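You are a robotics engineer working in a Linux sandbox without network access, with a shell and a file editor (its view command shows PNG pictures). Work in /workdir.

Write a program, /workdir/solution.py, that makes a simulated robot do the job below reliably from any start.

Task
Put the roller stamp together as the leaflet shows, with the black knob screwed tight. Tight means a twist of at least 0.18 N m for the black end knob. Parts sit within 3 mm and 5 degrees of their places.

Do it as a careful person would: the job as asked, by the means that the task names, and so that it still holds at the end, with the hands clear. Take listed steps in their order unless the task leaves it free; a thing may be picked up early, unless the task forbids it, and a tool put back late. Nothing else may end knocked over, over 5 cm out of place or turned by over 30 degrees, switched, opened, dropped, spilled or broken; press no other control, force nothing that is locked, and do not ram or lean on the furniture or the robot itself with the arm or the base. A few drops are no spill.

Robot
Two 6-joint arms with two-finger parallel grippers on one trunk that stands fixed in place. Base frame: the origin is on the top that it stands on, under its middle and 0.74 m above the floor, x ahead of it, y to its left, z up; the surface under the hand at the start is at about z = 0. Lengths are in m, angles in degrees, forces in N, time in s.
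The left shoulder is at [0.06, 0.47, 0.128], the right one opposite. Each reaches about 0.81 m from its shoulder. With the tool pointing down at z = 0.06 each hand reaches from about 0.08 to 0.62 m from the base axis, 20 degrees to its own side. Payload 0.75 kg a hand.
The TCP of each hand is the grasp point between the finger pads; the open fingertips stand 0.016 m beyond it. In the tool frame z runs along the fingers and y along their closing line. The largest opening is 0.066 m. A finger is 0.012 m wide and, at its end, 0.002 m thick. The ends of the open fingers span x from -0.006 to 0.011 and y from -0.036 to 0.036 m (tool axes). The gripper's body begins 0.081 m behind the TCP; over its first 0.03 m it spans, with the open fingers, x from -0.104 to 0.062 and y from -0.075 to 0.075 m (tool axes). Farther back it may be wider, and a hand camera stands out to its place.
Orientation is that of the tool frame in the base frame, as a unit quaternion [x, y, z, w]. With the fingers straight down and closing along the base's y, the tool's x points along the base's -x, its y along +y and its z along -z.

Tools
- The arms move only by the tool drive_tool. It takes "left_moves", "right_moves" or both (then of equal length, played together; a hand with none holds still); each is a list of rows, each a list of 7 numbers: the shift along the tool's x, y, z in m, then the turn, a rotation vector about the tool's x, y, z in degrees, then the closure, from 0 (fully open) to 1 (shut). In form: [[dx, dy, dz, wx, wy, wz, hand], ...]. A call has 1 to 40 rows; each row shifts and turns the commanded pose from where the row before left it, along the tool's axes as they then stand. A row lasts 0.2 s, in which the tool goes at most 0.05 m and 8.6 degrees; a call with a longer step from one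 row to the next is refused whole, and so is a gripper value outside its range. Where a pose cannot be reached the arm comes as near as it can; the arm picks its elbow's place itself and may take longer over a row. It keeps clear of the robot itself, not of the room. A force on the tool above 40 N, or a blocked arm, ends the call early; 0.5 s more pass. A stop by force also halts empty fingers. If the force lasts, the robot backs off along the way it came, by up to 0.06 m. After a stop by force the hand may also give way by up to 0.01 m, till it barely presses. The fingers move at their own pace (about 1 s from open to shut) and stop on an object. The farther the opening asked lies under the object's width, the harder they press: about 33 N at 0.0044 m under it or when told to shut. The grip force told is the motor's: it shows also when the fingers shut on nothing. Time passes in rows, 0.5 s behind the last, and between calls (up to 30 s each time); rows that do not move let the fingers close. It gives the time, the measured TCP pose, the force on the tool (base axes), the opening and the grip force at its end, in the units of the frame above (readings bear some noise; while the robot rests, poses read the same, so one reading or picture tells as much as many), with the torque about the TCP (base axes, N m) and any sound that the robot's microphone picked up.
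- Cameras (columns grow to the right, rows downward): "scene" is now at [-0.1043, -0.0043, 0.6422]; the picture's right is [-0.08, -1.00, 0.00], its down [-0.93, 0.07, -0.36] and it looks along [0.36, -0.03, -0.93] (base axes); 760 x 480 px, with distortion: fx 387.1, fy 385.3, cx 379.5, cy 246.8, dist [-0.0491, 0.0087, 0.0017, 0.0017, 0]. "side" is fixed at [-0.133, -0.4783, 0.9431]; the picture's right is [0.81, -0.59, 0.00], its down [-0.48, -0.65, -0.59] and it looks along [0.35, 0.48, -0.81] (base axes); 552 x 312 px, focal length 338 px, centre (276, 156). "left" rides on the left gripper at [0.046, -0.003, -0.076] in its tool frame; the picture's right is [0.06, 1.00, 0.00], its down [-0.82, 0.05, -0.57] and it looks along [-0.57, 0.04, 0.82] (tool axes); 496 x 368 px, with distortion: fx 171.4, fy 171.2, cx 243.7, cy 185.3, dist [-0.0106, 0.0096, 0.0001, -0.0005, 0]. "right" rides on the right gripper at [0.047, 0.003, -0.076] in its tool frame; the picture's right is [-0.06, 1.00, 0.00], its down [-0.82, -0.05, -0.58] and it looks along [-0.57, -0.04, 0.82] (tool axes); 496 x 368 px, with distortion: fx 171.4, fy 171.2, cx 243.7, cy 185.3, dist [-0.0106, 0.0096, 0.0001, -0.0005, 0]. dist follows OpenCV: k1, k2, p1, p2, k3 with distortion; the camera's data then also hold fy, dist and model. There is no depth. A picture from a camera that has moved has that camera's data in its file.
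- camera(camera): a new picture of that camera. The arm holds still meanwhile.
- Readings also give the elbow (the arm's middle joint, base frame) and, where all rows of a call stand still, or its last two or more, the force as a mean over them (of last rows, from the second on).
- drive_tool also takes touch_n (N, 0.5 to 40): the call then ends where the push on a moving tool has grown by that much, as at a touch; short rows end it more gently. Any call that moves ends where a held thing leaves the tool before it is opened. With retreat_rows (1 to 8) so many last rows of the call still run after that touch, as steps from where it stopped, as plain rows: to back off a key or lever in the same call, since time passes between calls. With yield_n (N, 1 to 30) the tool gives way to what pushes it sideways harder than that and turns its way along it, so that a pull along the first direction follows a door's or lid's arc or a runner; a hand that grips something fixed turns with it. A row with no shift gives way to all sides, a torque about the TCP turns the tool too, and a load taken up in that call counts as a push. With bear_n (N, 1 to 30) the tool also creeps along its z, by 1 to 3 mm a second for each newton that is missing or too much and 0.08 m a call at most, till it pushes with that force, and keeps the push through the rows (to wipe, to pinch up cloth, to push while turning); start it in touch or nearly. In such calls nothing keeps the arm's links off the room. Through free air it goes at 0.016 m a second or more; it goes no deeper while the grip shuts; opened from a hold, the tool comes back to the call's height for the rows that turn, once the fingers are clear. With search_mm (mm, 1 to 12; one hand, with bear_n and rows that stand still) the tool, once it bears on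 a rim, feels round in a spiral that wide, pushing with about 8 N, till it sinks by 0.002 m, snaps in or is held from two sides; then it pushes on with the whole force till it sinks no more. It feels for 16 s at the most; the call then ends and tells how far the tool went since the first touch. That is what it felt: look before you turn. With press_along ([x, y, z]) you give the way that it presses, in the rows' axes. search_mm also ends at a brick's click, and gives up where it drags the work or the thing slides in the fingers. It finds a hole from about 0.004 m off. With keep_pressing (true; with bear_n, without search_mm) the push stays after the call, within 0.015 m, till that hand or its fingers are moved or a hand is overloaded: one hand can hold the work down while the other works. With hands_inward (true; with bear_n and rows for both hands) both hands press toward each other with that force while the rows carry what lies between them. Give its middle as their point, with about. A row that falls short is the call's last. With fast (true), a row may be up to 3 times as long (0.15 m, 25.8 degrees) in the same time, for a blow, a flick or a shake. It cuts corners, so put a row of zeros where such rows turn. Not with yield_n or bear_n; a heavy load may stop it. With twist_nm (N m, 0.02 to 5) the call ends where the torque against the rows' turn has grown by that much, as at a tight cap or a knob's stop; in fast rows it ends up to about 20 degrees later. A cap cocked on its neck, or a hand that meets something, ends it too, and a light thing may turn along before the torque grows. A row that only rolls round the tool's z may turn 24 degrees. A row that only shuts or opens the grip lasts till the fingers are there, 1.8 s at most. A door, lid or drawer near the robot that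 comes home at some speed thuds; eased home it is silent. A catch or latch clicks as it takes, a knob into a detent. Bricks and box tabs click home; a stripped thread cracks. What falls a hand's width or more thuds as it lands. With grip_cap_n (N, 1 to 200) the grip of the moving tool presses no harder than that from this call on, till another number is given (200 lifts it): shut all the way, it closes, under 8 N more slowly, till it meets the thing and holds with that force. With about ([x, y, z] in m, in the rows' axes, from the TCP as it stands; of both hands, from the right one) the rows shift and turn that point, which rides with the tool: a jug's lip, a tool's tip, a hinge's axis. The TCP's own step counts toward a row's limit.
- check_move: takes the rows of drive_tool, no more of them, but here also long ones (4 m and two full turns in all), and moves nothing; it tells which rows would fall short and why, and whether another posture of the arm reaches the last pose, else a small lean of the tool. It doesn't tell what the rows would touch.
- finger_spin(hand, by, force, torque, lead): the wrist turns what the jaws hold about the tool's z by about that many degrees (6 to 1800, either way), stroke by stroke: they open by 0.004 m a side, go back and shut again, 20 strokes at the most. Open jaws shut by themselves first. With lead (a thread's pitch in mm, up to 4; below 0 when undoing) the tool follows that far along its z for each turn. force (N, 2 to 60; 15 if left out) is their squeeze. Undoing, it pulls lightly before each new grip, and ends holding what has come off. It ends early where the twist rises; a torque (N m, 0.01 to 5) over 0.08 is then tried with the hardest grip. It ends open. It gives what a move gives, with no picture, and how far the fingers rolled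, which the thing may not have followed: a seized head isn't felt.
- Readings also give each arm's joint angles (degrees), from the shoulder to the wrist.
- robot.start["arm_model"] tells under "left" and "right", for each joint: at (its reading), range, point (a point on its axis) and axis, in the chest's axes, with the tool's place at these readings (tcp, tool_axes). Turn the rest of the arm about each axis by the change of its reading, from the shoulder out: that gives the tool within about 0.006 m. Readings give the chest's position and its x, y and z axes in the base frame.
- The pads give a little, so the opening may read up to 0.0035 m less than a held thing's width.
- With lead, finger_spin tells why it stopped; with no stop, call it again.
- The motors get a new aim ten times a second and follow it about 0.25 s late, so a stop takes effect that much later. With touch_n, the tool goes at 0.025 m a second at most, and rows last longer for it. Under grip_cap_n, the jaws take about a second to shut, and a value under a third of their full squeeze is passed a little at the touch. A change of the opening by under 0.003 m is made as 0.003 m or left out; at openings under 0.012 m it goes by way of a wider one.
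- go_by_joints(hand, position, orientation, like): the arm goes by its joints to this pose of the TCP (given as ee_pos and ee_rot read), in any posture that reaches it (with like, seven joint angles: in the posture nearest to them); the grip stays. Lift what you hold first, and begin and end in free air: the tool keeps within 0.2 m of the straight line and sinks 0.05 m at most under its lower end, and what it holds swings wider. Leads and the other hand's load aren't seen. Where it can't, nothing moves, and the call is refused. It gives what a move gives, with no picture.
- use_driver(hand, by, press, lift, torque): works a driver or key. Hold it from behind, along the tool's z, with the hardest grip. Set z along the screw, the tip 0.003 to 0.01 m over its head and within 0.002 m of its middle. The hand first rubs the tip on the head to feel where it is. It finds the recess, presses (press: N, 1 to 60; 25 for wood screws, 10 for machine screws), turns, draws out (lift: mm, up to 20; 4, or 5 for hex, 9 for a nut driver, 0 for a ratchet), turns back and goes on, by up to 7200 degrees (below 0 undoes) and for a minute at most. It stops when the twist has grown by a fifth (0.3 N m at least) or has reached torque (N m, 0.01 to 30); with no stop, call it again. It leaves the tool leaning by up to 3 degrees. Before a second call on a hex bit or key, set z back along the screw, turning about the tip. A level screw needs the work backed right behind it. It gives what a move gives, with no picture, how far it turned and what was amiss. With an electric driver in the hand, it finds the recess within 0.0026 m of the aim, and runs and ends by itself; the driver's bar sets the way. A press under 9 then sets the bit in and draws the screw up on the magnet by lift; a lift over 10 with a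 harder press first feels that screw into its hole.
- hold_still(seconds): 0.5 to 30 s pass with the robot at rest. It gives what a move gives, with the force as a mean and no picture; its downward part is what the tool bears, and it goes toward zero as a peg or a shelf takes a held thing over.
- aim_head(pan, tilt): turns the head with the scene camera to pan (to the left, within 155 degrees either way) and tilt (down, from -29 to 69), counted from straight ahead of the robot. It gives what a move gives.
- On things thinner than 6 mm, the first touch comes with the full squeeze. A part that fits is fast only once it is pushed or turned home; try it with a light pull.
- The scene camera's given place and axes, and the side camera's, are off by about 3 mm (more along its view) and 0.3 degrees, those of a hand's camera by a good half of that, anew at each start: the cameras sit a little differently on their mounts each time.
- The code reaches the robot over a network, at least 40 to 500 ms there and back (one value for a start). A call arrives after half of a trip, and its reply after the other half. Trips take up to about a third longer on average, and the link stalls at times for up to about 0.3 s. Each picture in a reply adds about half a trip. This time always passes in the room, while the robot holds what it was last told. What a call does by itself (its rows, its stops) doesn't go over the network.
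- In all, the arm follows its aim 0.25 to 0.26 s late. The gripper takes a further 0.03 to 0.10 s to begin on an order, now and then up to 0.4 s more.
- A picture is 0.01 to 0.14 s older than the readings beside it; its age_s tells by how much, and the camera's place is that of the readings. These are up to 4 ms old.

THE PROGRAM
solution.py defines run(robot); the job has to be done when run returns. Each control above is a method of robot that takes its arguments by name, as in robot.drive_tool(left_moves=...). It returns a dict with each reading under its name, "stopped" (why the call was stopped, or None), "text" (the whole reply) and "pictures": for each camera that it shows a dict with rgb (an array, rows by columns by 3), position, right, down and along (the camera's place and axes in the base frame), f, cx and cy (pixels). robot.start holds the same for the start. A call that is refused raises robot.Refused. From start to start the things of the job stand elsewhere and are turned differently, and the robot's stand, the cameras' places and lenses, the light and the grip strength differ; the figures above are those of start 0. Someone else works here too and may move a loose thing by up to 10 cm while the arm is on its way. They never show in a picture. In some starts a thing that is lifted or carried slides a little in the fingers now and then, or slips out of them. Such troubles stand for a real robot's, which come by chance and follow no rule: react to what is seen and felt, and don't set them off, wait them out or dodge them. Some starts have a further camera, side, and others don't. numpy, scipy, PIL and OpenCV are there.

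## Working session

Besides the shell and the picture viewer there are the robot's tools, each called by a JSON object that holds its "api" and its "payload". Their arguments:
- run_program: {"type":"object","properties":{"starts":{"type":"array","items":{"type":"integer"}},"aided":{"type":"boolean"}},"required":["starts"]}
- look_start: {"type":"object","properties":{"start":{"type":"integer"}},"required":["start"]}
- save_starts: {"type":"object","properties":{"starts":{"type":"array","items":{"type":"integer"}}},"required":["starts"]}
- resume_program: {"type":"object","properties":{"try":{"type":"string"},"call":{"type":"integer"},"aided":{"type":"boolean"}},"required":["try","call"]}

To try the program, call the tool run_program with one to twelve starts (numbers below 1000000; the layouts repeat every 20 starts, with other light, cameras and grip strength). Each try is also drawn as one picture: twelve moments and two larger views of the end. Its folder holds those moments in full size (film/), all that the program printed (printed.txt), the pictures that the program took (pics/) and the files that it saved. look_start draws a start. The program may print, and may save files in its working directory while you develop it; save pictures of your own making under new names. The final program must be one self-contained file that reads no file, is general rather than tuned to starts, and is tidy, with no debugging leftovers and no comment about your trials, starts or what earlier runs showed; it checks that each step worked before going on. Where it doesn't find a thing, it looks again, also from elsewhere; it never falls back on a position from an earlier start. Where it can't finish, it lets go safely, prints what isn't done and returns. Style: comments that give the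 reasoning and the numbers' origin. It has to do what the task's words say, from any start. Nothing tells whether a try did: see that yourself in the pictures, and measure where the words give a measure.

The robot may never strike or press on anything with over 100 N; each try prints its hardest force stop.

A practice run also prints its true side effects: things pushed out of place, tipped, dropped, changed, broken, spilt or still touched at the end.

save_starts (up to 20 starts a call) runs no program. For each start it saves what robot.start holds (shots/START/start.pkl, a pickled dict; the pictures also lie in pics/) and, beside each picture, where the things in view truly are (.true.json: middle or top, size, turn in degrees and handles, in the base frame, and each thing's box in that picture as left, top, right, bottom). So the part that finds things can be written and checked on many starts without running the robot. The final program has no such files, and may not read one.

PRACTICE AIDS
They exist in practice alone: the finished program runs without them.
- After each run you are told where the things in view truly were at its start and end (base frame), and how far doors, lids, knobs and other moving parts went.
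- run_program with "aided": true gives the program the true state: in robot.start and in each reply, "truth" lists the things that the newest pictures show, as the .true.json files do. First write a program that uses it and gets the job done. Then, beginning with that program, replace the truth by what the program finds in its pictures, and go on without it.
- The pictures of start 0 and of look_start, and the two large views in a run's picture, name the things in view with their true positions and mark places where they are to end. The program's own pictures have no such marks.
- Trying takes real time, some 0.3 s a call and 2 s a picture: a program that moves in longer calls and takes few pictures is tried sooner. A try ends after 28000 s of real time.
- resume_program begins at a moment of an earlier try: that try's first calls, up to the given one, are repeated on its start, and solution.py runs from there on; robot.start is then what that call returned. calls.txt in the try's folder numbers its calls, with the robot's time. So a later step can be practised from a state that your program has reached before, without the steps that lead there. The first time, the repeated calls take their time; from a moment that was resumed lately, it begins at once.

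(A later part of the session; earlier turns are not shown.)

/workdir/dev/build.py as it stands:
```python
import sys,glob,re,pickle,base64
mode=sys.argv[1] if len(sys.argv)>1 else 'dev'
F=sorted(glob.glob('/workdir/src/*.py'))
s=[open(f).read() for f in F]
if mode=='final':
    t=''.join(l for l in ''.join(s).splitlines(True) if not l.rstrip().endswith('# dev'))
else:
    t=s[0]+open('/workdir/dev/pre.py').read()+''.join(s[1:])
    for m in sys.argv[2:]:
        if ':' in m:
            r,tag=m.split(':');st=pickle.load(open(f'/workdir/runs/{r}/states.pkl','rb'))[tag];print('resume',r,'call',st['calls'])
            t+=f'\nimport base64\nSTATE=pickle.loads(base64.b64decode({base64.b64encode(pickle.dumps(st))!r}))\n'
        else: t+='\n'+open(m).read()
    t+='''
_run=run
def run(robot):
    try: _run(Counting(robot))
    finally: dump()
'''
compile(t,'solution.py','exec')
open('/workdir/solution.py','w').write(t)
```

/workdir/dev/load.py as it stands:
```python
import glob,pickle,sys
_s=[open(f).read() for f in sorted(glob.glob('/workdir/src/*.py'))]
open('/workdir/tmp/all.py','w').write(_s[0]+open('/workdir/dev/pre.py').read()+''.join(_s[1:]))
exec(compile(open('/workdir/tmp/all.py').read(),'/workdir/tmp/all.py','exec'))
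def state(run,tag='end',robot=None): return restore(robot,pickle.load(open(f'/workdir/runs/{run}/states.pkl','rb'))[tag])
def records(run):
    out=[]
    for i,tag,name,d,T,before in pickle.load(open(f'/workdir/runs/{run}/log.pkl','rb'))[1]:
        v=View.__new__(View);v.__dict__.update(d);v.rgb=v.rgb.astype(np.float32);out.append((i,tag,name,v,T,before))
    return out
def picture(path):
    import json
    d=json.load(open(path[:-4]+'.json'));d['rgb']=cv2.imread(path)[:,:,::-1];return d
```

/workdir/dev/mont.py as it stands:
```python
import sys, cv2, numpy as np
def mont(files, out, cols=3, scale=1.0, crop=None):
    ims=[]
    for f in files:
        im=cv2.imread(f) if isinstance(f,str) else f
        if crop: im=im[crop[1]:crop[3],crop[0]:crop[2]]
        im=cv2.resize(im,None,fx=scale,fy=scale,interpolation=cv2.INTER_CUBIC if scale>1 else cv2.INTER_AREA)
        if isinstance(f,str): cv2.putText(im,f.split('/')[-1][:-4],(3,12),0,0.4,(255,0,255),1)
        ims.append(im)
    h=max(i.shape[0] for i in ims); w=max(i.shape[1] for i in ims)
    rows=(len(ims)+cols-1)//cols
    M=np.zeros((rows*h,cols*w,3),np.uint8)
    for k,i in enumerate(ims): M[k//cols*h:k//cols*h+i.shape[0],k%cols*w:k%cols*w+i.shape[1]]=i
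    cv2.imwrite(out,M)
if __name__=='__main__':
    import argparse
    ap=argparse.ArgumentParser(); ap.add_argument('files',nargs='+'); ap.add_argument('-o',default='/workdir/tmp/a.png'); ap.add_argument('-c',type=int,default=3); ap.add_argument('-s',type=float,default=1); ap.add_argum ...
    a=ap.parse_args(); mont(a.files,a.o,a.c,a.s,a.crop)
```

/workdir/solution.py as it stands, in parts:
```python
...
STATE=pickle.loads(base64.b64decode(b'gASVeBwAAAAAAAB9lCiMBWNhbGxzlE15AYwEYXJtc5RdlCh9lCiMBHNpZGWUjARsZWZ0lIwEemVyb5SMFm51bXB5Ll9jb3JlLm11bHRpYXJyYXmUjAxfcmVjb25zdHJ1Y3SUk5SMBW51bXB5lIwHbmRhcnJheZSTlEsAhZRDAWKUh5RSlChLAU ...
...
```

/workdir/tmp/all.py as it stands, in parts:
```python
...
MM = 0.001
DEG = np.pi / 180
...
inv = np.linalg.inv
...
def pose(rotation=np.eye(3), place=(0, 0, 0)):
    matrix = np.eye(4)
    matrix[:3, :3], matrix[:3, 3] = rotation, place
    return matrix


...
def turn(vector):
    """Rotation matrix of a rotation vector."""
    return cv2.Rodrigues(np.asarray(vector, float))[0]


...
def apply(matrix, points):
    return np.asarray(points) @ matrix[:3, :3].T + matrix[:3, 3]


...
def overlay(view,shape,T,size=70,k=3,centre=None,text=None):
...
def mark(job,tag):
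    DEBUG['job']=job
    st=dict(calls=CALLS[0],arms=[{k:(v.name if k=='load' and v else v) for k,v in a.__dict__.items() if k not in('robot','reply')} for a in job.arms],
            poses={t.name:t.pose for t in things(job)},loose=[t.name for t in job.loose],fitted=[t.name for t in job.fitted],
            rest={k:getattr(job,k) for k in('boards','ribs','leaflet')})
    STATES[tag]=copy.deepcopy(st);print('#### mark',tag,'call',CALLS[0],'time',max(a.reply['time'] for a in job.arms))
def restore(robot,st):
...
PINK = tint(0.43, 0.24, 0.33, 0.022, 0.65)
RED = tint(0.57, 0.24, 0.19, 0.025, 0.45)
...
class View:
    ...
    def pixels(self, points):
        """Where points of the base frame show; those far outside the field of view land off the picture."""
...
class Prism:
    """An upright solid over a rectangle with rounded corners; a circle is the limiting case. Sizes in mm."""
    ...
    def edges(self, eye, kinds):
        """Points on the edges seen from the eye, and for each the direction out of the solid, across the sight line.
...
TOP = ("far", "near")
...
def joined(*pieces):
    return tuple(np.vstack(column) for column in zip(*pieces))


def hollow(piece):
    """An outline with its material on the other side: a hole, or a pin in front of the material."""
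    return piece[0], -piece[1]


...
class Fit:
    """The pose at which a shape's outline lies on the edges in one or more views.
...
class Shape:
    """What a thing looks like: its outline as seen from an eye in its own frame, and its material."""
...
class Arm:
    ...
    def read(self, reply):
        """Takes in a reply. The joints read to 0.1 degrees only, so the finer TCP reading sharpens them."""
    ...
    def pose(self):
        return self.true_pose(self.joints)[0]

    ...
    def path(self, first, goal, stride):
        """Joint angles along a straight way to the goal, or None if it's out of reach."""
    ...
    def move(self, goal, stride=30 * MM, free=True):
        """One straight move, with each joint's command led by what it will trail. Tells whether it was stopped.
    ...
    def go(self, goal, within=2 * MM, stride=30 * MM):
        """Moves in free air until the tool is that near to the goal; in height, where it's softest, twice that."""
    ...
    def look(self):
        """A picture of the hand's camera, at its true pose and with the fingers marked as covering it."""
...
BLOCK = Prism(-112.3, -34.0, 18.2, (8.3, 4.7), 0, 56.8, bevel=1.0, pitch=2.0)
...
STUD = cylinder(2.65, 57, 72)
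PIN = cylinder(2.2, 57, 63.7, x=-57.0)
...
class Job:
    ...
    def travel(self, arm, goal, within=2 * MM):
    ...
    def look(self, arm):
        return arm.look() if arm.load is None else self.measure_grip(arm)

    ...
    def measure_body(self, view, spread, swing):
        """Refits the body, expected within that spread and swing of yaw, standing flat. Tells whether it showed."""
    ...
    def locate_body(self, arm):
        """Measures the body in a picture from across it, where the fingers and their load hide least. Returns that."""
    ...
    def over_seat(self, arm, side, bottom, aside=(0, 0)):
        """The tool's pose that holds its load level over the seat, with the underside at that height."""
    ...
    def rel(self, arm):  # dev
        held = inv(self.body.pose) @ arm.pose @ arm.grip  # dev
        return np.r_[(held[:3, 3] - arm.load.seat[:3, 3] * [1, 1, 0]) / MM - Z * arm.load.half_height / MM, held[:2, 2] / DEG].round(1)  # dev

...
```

View /workdir/tmp/a.png

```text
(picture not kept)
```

```bash
cd /workdir && ls shots | tr '\n' ' '; ls shots/1 shots/1/pics; cat dev/lay.py | head -30; python - <<'E'
import json,glob,numpy as np
for s in range(20):
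    T={}
    for f in glob.glob(f'/workdir/shots/{s}/pics/*.true.json'):
        d=json.load(open(f))
        for t in (d if isinstance(d,list) else d['things']): T.setdefault(t['name'],t)
    b=T.get('roller stamp body');
    if b is None: print(s,list(T));continue
    u=np.array([np.cos(np.radians(b['yaw'])),np.sin(np.radians(b['yaw']))]);a=np.array(b['centre'][:2])+0.047*u
    L=[t for n,t in T.items() if 'leaflet' in n]
    print(s,'axle',(a*1000).round(),'r',round(np.hypot(*a)*1000),'block dir',(b['yaw']+360)%360-180,'leaflet',L[0]['centre'] if L else None, L[0].get('yaw') if L else None)
E
```

```text
0 1 10 11 12 13 14 15 16 17 18 19 2 3 4 5 6 7 8 9 shots/1:
pics
start.pkl

shots/1/pics:
000_left.json
000_left.png
000_left.true.json
000_right.json
000_right.png
000_right.true.json
000_scene.json
000_scene.png
000_scene.true.json
000_side.json
000_side.png
000_side.true.json
import json,pickle,sys,numpy as np,cv2
sys.path.insert(0,'dev')
from vis0 import *
from mont import mont
ims=[]
for s in range(20):
    st=pickle.load(open(f'shots/{s}/start.pkl','rb'))
    th={}
    import glob
    for f in glob.glob(f'shots/{s}/pics/*.true.json'):
        for t in json.load(open(f))['things']: th[(t['name'],tuple(t['centre']))]=t
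    L=([t for t in th.values() if 'leaflet' in t['name']]+[dict(yaw=90,centre=[0.9,0,0])])[0]
    a=np.radians(L['yaw']);n=np.array([-np.sin(a),np.cos(a)]);n*=np.sign(n[0]);c=np.array(L['centre'][:2])-n*0.0965
    o=[]
    for t in th.values():
        if 'leaflet' in t['name'] or 'board' in t['name']: continue
        d=np.array(t['centre'][:2])-c
        if abs(d@[n[1],-n[0]])<0.27: o.append((round(-d@n*1000),t['name'][:6]))
    print(s,'foot',c.round(3),round(np.degrees(np.arctan2(n[1],n[0]))),sorted(o)[:3],[ (t['centre'][:2],t['yaw']%90) for t in th.values() if 'board' in t['name']])
    v=View(st['pictures']['scene'])
    X,Y=np.meshgrid(np.arange(0.6,0,-0.002),np.arange(0.45,-0.45,-0.002),indexing='ij')
    uv=v.px(ap(inv(v.T),np.dstack([X,Y,0*X]))).astype(np.float32)
    ims.append(cv2.remap(st['pictures']['scene']['rgb'],uv[...,0],uv[...,1],cv2.INTER_LINEAR)[:,:,::-1].copy())
mont(ims,'tmp/a.png',4,1.0)
0 axle [307.  27.] r 308 block dir 148.0 leaflet [0.485, -0.017, 0.133] -88.0
1 axle [150.  25.] r 152 block dir 38.0 leaflet [0.519, -0.103, 0.133] -90.0
2 axle [176.  81.] r 194 block dir -78.0 leaflet [0.462, 0.043, 0.133] -91.0
3 axle [136. -85.] r 160 block dir 55.0 leaflet None None
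4 axle [290. -68.] r 298 block dir 161.0 leaflet [0.498, -0.044, 0.133] -90.0
5 axle [204.  47.] r 209 block dir -151.0 leaflet None None
6 axle [317. -48.] r 321 block dir 140.0 leaflet None None
7 axle [257.  27.] r 259 block dir 154.0 leaflet None None
8 axle [215.   8.] r 215 block dir -75.0 leaflet None None
9 axle [258.  -3.] r 258 block dir -176.0 leaflet [0.467, 0.126, 0.133] -92.0
10 axle [211. -50.] r 217 block dir 140.0 leaflet None None
11 axle [309.  10.] r 309 block dir 172.0 leaflet [0.507, -0.041, 0.133] -91.0
12 axle [ 97. -87.] r 130 block dir 32.0 leaflet None None
13 axle [206.   4.] r 206 block dir -93.0 leaflet [0.471, -0.158, 0.133] -91.0
14 axle [188. -36.] r 192 block dir 109.0 leaflet None None
15 axle [266.  91.] r 281 block dir -129.0 leaflet [0.472, -0.087, 0.133] -90.0
16 axle [300.  95.] r 314 block dir -129.0 leaflet None None
17 axle [ 140. -119.] r 184 block dir 39.0 leaflet None None
18 axle [239. -84.] r 253 block dir 81.0 leaflet None None
19 axle [124.  61.] r 138 block dir -13.0 leaflet None None
```

```bash
cd /workdir && python - <<'E'
import json,glob,numpy as np,cv2
ims=[]
for s in range(20):
    T={}
    for f in glob.glob(f'/workdir/shots/{s}/pics/*.true.json'):
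        for t in json.load(open(f))['things']: T[(t['name'],tuple(t['centre']))]=t
    im=np.full((300,440,3),255,np.uint8)
    def px(p): return (int(220-p[1]*500),int(280-p[0]*500))
    cv2.circle(im,px((0,0)),25,(0,0,0),1)
    for x in (0.1,0.2,0.3,0.4): cv2.line(im,px((x,-.44)),px((x,.44)),(230,230,230))
    for y in (-.2,-.1,0,.1,.2): cv2.line(im,px((0,y)),px((.56,y)),(230,230,230))
    for t in T.values():
        a=np.radians(t['yaw']);u=np.array([np.cos(a),np.sin(a)]);v=np.array([-u[1],u[0]]);c=np.array(t['centre'][:2]);h=np.array(t['size'][:2])/2
        col={'roll':(0,0,255),'teal':(160,160,0),'yell':(0,200,200),'pink':(200,100,255),'blac':(0,0,0),'red ':(0,0,200)}.get(t['name'][:4],(120,120,120))
        if any(k in t['name'] for k in('wheel','spacer','knob')): cv2.circle(im,px(c),int(h.max()*500),col,1)
        else: cv2.polylines(im,[np.array([px(c+i*h[0]*u+j*h[1]*v) for i,j in((1,1),(1,-1),(-1,-1),(-1,1))])],True,col,1)
        if 'body' in t['name']: cv2.circle(im,px(c+0.047*u),3,col,-1)
    cv2.putText(im,str(s),(5,20),0,0.7,(255,0,255),2);cv2.rectangle(im,(0,0),(439,299),(0,0,0))
    ims.append(im)
cv2.imwrite('tmp/a.png',np.vstack([np.hstack(ims[i:i+4]) for i in range(0,20,4)]))
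E
```

```text
(no output)
```

View /workdir/tmp/a.png

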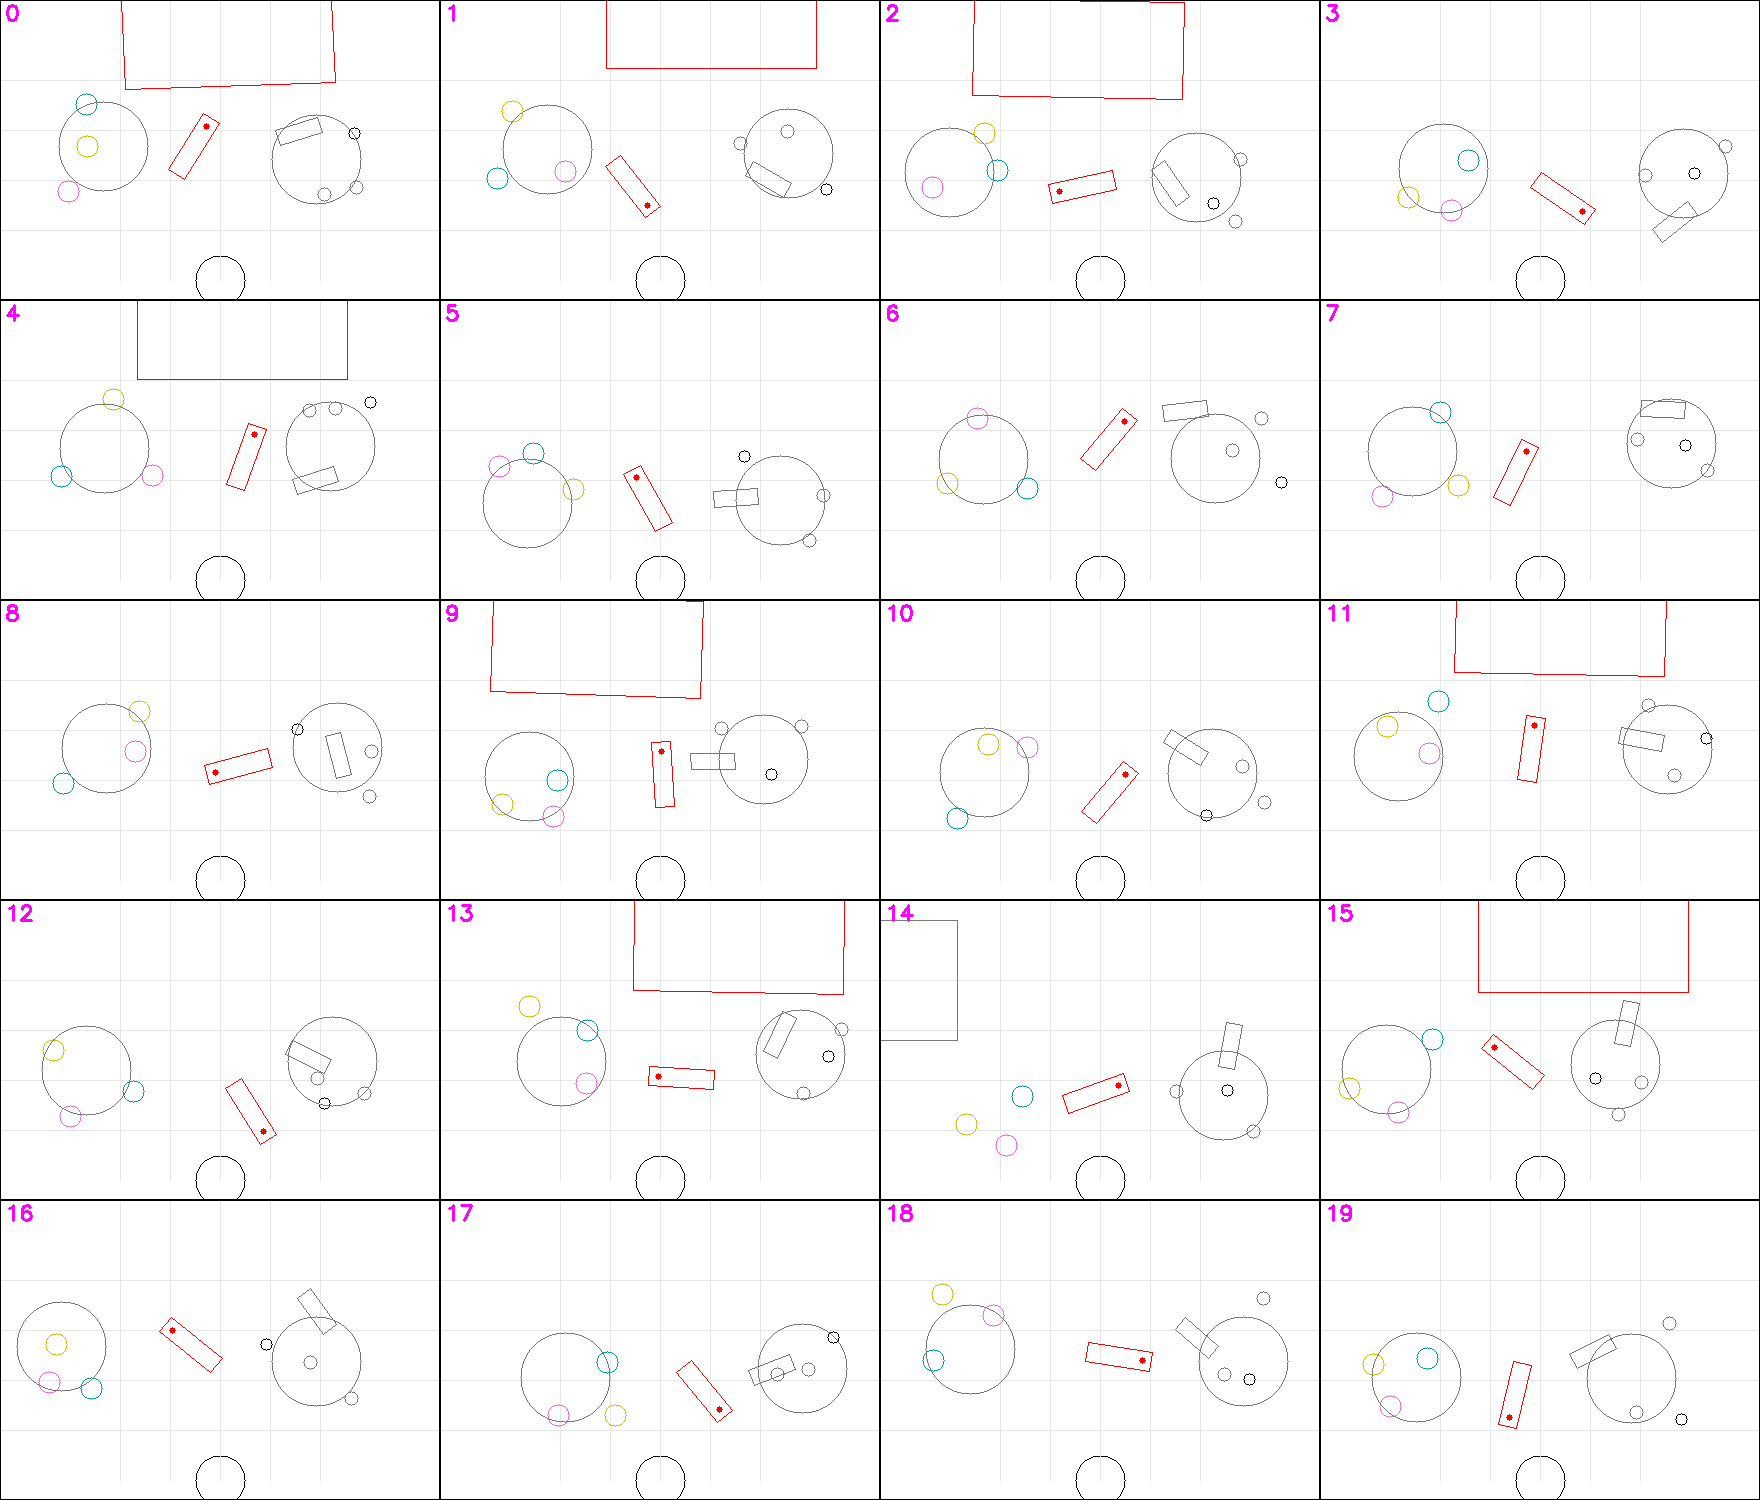

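```bash
cd /workdir && grep -n "body\|peck\|seen\|mark\|check" runs/015_start1/printed.txt | cut -c1-230; cat > dev/z2.py <<'E'
exec(open('/workdir/dev/load.py').read())
sys.path.insert(0,'dev');from mont import mont
ims=[]
for run in sys.argv[1:]:
  for i,tag,name,v,T,before in records(run):
    if tag=='check' or (tag=='body'):
        c=v.pixels(apply(T,[0,0,0.066]))
        if c.min()<10: continue
        ims.append(overlay(v,Shape(lambda e:(np.zeros((1,3)),None),RED),T,18,8,c,text=f'{run[:3]} {i} {tag}'))
mont(ims[-30:],'/workdir/tmp/a.png',6)
E
python dev/z2.py 015_start1 016_start1
```

```text
1:#### mark pick pink wheel call 237 time 0
4:   find body 1.02 (array([153.96,  28.73]), np.float64(-144.00000000000003))
18:#### mark put pink wheel call 268 time 443.3
20:  [8] body body score 0.56 n 112 at [154.34  27.3    0.17] tilt 0.0 | err [1.86 2.88 0.17] true tilt 0 yaw err 0.4 | moved [-1.57 -0.23  0.17  0.01 -0.03  0.56] | [0.34 0.39 0.61 0.19 0.19 0.3 ]
21:  [9] body body score 0.56 n 112 at [154.38  27.25   0.2 ] tilt 0.0 | err [1.9  2.82 0.2 ] true tilt 0 yaw err 0.5 | moved [ 0.04 -0.06  0.03  0.   -0.    0.05] | [0.33 0.38 0.61 0.19 0.19 0.29]
23:  [11] body body score 0.39 n 38 at [154.32  26.81   0.08] tilt 0.0 | err [1.84 2.39 0.08] true tilt 0 yaw err 0.4 | moved [-0.06 -0.43 -0.12  0.03  0.01 -0.11] | [0.37 0.34 0.86 0.19 0.19 0.27]
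24:   peck 0 gate 72.0 aside [0. 0.] from [ 0.  -0.2 74.  -0.1  0.1] to [-0.6  0.2 68.6 -0.1 -0.3] [-0.6, -0.2, 2.9]
26:   seen [ 0.2  0.2 68.8  0.5  0.2] 68.77563966437484
28:  [14] body body score 0.40 n 37 at [154.11  26.77  -0.12] tilt 0.0 | err [ 1.64  2.34 -0.12] true tilt 0 yaw err 0.3 | moved [-0.2  -0.05 -0.19 -0.04 -0.01 -0.04] | [0.35 0.31 0.75 0.19 0.19 0.27]
29:   peck 0 gate 57.0 aside [0. 0.] from [ 0.3 -0.2 61.  -0.2 -0.1] to [-0.6  1.1 52.9 -0.1 -0.1] [-0.9, -1.2, 2.9]
31:   seen [ 0.1  1.3 52.6 -0.1 -0.3] 52.569325941722525
33:  [16] body body score 0.55 n 106 at [154.78  26.85   0.63] tilt 0.1 | err [1.79 4.06 0.63] true tilt 0 yaw err -0.3 | moved [ 0.67  0.08  0.74  0.04 -0.01  0.32] | [0.42 0.41 0.62 0.18 0.19 0.31]
34:  [17] body body score 0.55 n 106 at [154.79  26.84   0.62] tilt 0.1 | err [1.79 4.05 0.62] true tilt 0 yaw err -0.3 | moved [ 0.01 -0.01 -0.   -0.   -0.    0.01] | [0.41 0.4  0.61 0.18 0.19 0.31]
35:  [18] check pink wheel score 0.53 n 89 at [155.27  26.25  50.36] tilt 0.4 | err [3.27 3.25 0.36] true tilt 0 | moved [ 0.51 -0.55 -0.26  0.11 -0.34 -0.  ]
36:#### mark pick side plate call 292 time 481.9
46:#### mark put side plate call 309 time 512.4
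48:  [26] body body score 0.57 n 58 at [156.57  21.5   -0.07] tilt 0.0 | err [ 3.58 -1.29 -0.07] true tilt 0 yaw err 0.3 | moved [ 1.78 -5.34 -0.69 -0.04  0.04  0.62] | [0.33 0.4  0.76 0.2  0.2  0.27]
49:  [27] body body score 0.57 n 58 at [156.58  21.47  -0.05] tilt 0.0 | err [ 3.59 -1.32 -0.05] true tilt 0 yaw err 0.3 | moved [ 0.01 -0.03  0.03 -0.   -0.    0.02] | [0.32 0.4  0.76 0.2  0.2  0.26]
51:  [29] body body score 0.25 n 21 at [156.42  21.55  -0.2 ] tilt 0.0 | err [ 3.42 -1.24 -0.2 ] true tilt 0 yaw err 0.4 | moved [-0.17  0.08 -0.15 -0.01  0.    0.05] | [0.63 0.63 0.66 0.2  0.2  0.29]
52:   peck 0 gate 72.0 aside [0. 0.] from [ 1.   0.5 75.  -0.2 -0. ] to [-0.3  0.3 70.4  0.3  0.1] [1.3, 4.4, 7.3]
53:   peck 1 gate 72.0 aside [-0.  0.] from [-0.1  0.  75.   0.   0.1] to [-0.4  0.  70.   0.2  0.2] [0.1, 2.9, 5.1]
55:   seen [-0.1  0.1 70.2 -2.3 -0.1] 71.38175561055013
57:  [32] body body score 0.30 n 21 at [156.29  21.76   0.07] tilt 0.0 | err [ 3.29 -1.03  0.07] true tilt 0 yaw err 0.4 | moved [-0.13  0.21  0.27  0.   -0.01  0.07] | [0.59 0.58 0.64 0.2  0.2  0.26]
58:   peck 2 gate 72.0 aside [ 0.05 -0.6 ] from [ 0.2 -0.5 75.2 -0.1  0.1] to [-0.7  0.3 67.5  0.  -0. ] [2.4, 5.7, 7.3]
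60:   seen [-0.7  0.6 67.3 -7.8  1. ] 71.2543815220895
61:   peck 3 gate 72.0 aside [0.37 0.48] from [ 0.1  0.6 76.3  0.1 -0.1] to [-0.1 -0.5 67.2  0.1  0.1] [1.2, 2.0, 2.9]
63:   seen [-0.1 -0.3 67.3 -1.4  0.4] 68.01729230054904
65:  [36] body body score 0.42 n 26 at [156.21  21.99   0.34] tilt 0.0 | err [3.22 0.2  0.34] true tilt 0 yaw err 0.5 | moved [-0.07  0.23  0.26  0.01 -0.01  0.07] | [0.6  0.55 0.55 0.2  0.2  0.25]
66:   peck 0 gate 63.7 aside [0. 0.] from [-0.5  0.4 66.6  0.   0.1] to [-0.1 -0.3 60.1  0.6  0.2] [0.5, 1.7, 2.4]
68:   seen [-0.9 -0.1 59.2  0.2 -0.1] 59.313983525776486
70:  [38] body body score 0.54 n 71 at [154.93  20.52   0.13] tilt 0.0 | err [ 2.94 -0.27  0.13] true tilt 0 yaw err 0.1 | moved [-1.28 -1.47 -0.21  0.03  0.03 -0.38] | [0.88 0.65 0.92 0.2  0.2  0.56]
71:  [39] body body score 0.53 n 62 at [155.12  20.31   0.12] tilt 0.0 | err [ 3.13 -0.48  0.12] true tilt 0 yaw err 0.3 | moved [ 0.19 -0.21 -0.01 -0.    0.    0.16] | [1.2  1.07 0.91 0.2  0.2  0.88]
72:  [40] check side plate score 0.42 n 138 at [177.18  37.56  58.27] tilt 1.6 | err [ 4.18 -0.44 -0.73] true tilt 0 yaw err 0.0 | moved [ 0.23 -1.21 -1.36  1.17 -1.11  0.77]
73:#### mark pick knob call 355 time 573.6
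83:#### mark put knob call 377 time 599.4
85:  [48] body body score 0.47 n 80 at [156.06  19.56   0.1 ] tilt 0.0 | err [ 4.07 -1.23  0.1 ] true tilt 0 yaw err 0.7 | moved [ 0.94 -0.75 -0.02 -0.02 -0.01  0.4 ] | [0.57 0.66 0.84 0.2  0.2  0.52]
86:  [49] body body score 0.48 n 88 at [156.54  19.     0.08] tilt 0.0 | err [ 4.55 -1.78  0.08] true tilt 0 yaw err 1.2 | moved [ 0.48 -0.56 -0.02  0.    0.    0.48] | [0.33 0.42 0.84 0.2  0.2  0.25]
87:#### mark end call 381 time 606.9
```

View /workdir/tmp/a.png

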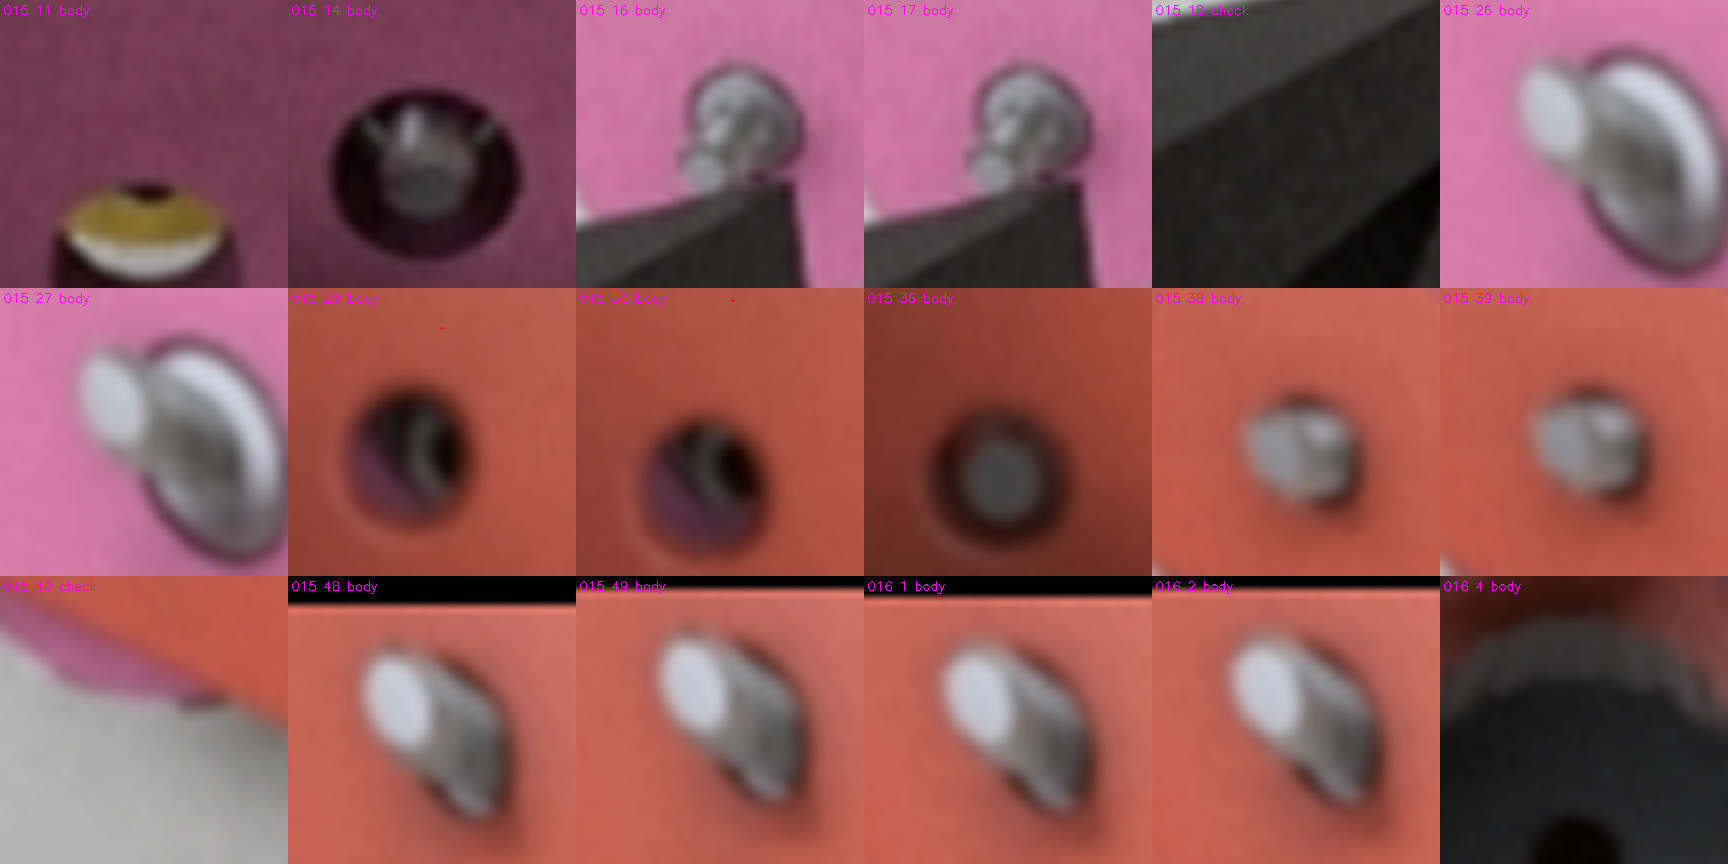

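```bash
cd /workdir && cat > dev/z3.py <<'E'
exec(open('/workdir/dev/load.py').read())
sys.path.insert(0,'dev');from mont import mont
ims=[]
sh=Shape(lambda eye:joined(STUD.edges(eye,TOP),PIN.edges(eye,TOP),BLOCK.edges(eye,TOP)),RED,True)
for i,tag,name,v,T,before in records(sys.argv[1]):
    if i in map(int,sys.argv[2:]):
        c=v.pixels(apply(T,[-0.03,0,0.066]))
        print(i,apply(inv(T),v.eye)/MM)
        ims.append(overlay(v,sh,T,100,3,c,text=f'{i} {tag}'))
mont(ims,'/workdir/tmp/a.png',3)
E
python dev/z3.py 015_start1 26 29 32 36 39 49
```

```text
26 [-59.76  -6.   200.06]
29 [ 15.62  -3.38 170.97]
32 [ 19.01  -3.56 167.74]
36 [ 32.48  -6.32 146.97]
39 [-46.52 -25.94 206.1 ]
49 [-58.93  -3.06 201.38]
```

View /workdir/tmp/a.png

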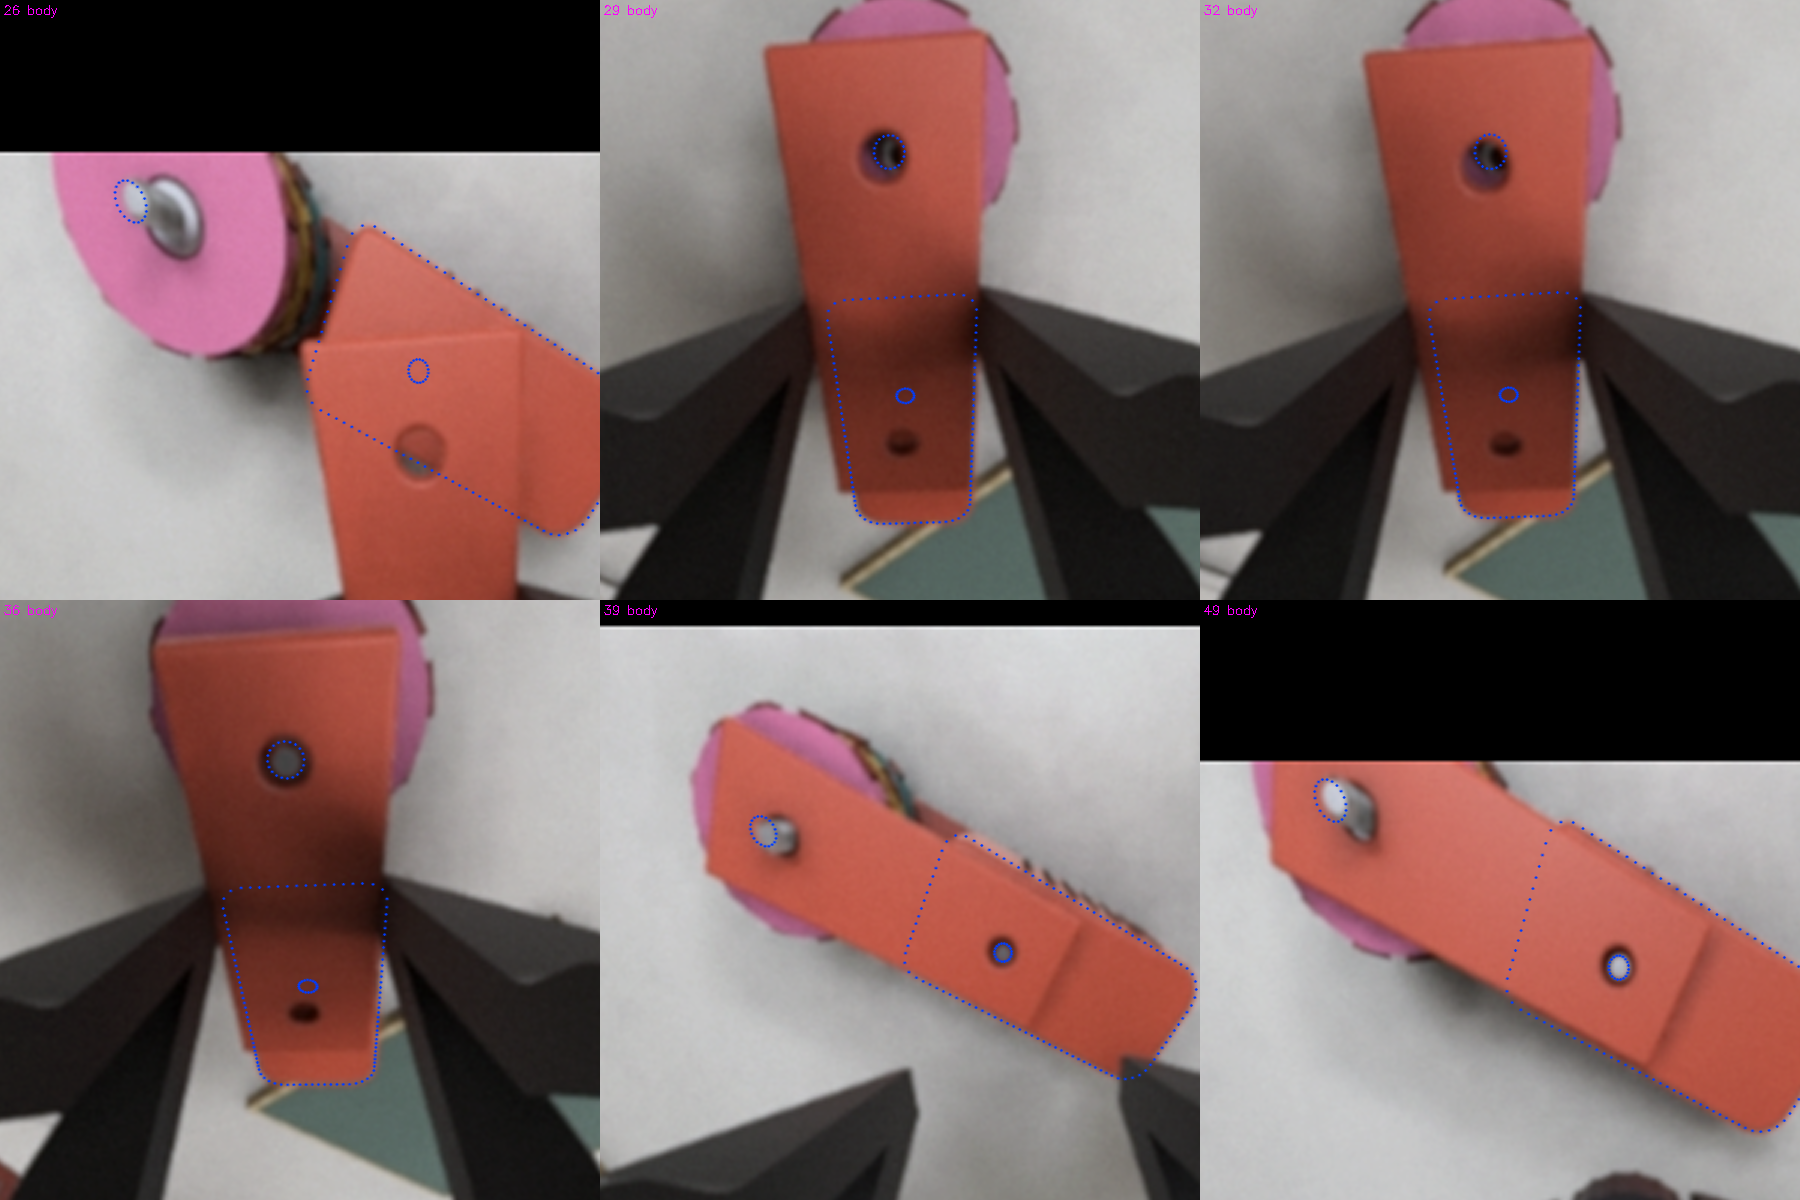

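```bash
cd /workdir && cat > dev/z4.py <<'E'
exec(open('/workdir/dev/load.py').read())
sys.path.insert(0,'dev');from mont import mont
ims=[]
ST=Prism(-2.65,2.65,2.65,(2.65,2.65),63,72,bevel=0.5,pitch=0.5)
sh=Shape(lambda eye:hollow(ST.edges(eye,('far','flanks'))),lambda rgb:np.maximum(RED(rgb),PINK(rgb)),True)
for i,tag,name,v,T,before in records('015_start1'):
    if i in (16,26,38,48,49):
        f=Fit([v],sh,T,[1.5*MM]*2+[0.1*MM]+[1e-4]*3,(3,2,1.5))
        print(i,apply(inv(T),v.eye)/MM,round(f.score,2),f.count,apply(inv(T),f.pose[:3,3])/MM,f.spread[:2]/MM,f.extras)
        c=v.pixels(apply(T,[0,0,0.066]))
        ims.append(overlay(v,sh,f.pose,15,10,c,text=f'{i} {tag}'))
mont(ims,'/workdir/tmp/a.png',5)
E
python dev/z4.py
```

```text
16 [-64.89 -23.92 204.25] 0.18 24 [-0.04 -0.08 -0.  ] [0.37 0.68] [[ 0. -0.  0.]]
26 [-59.76  -6.   200.06] 0.17 24 [-0.92 -0.18 -0.  ] [0.22 0.41] [[0.   0.   0.02]]
38 [-46.47 -25.78 206.08] 0.33 24 [-0.98  0.68 -0.  ] [0.23 0.27] [[0.   0.   0.01]]
48 [-58.9   -2.8  201.36] 0.32 24 [-1.06  0.32 -0.  ] [0.15 0.2 ] [[0.   0.   0.02]]
49 [-58.93  -3.06 201.38] 0.32 24 [-1.05 -0.4  -0.  ] [0.14 0.2 ] [[ 0.   -0.    0.02]]
```

View /workdir/tmp/a.png

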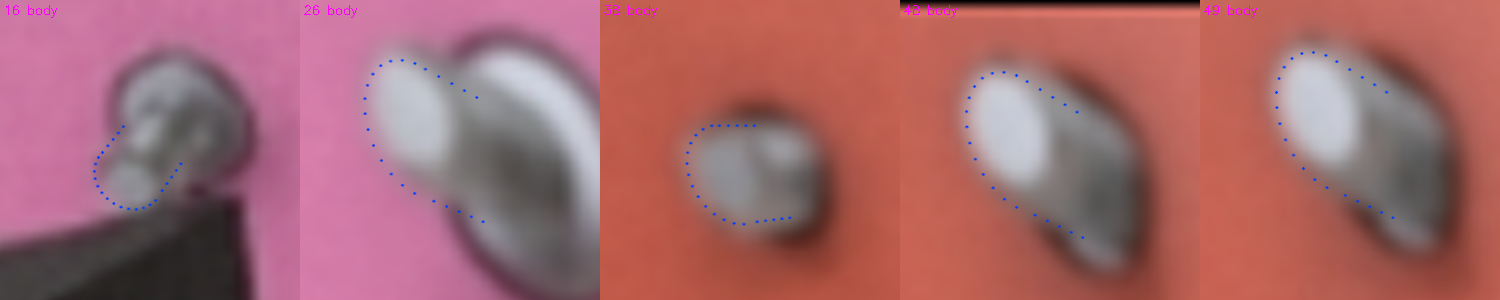

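```bash
cd /workdir && cat > dev/r6.py <<'E'
KEEP=True
def tr(arm):
    v=arm.look();k=DEBUG['truth']['black end knob'][0];b=DEBUG['truth']['roller stamp body'][0]
    a=np.r_[b['centre'][:2],0]+0.047*turn(Z*b['yaw']*DEG)@X
    print('      true knob',(np.array(k['centre'])-a)@turn(Z*b['yaw']*DEG)/MM,k['tilt'],k['yaw'],'body',b['centre'],b['yaw'],b['tilt'])
def run(robot):
    job=restore(robot,STATE);arm=job.right
    job.locate_body(arm)
    side=0
    job.travel(arm,job.over_seat(arm,side,STUD.top+10*MM))
    job.measure_body(job.look(arm),1*MM,0.5*DEG)
    for a in [(0,0),(-1,0),(1,0),(0,1),(0,-1),(-2,0),(2,0),(0,2),(0,-2),(0,0)]:
        a=np.array(a)*MM
        arm.go(job.over_seat(arm,side,STUD.top+3*MM,a),0.5*MM,5*MM)
        print('peck',a/MM,job.rel(arm),end=' ')
        arm.move(job.over_seat(arm,side,STUD.top-7*MM,a),2*MM,free=False)
        print('to',job.rel(arm),arm.reply['right_ft_force'])
        tr(arm)
        arm.move(job.over_seat(arm,side,STUD.top+3*MM,a),3*MM,free=False)
    job.look(arm)
    mark(job,'above')
E
python dev/build.py dev dev/r6.py "015_start1:put knob"
```

```text
resume 015_start1 call 377
```

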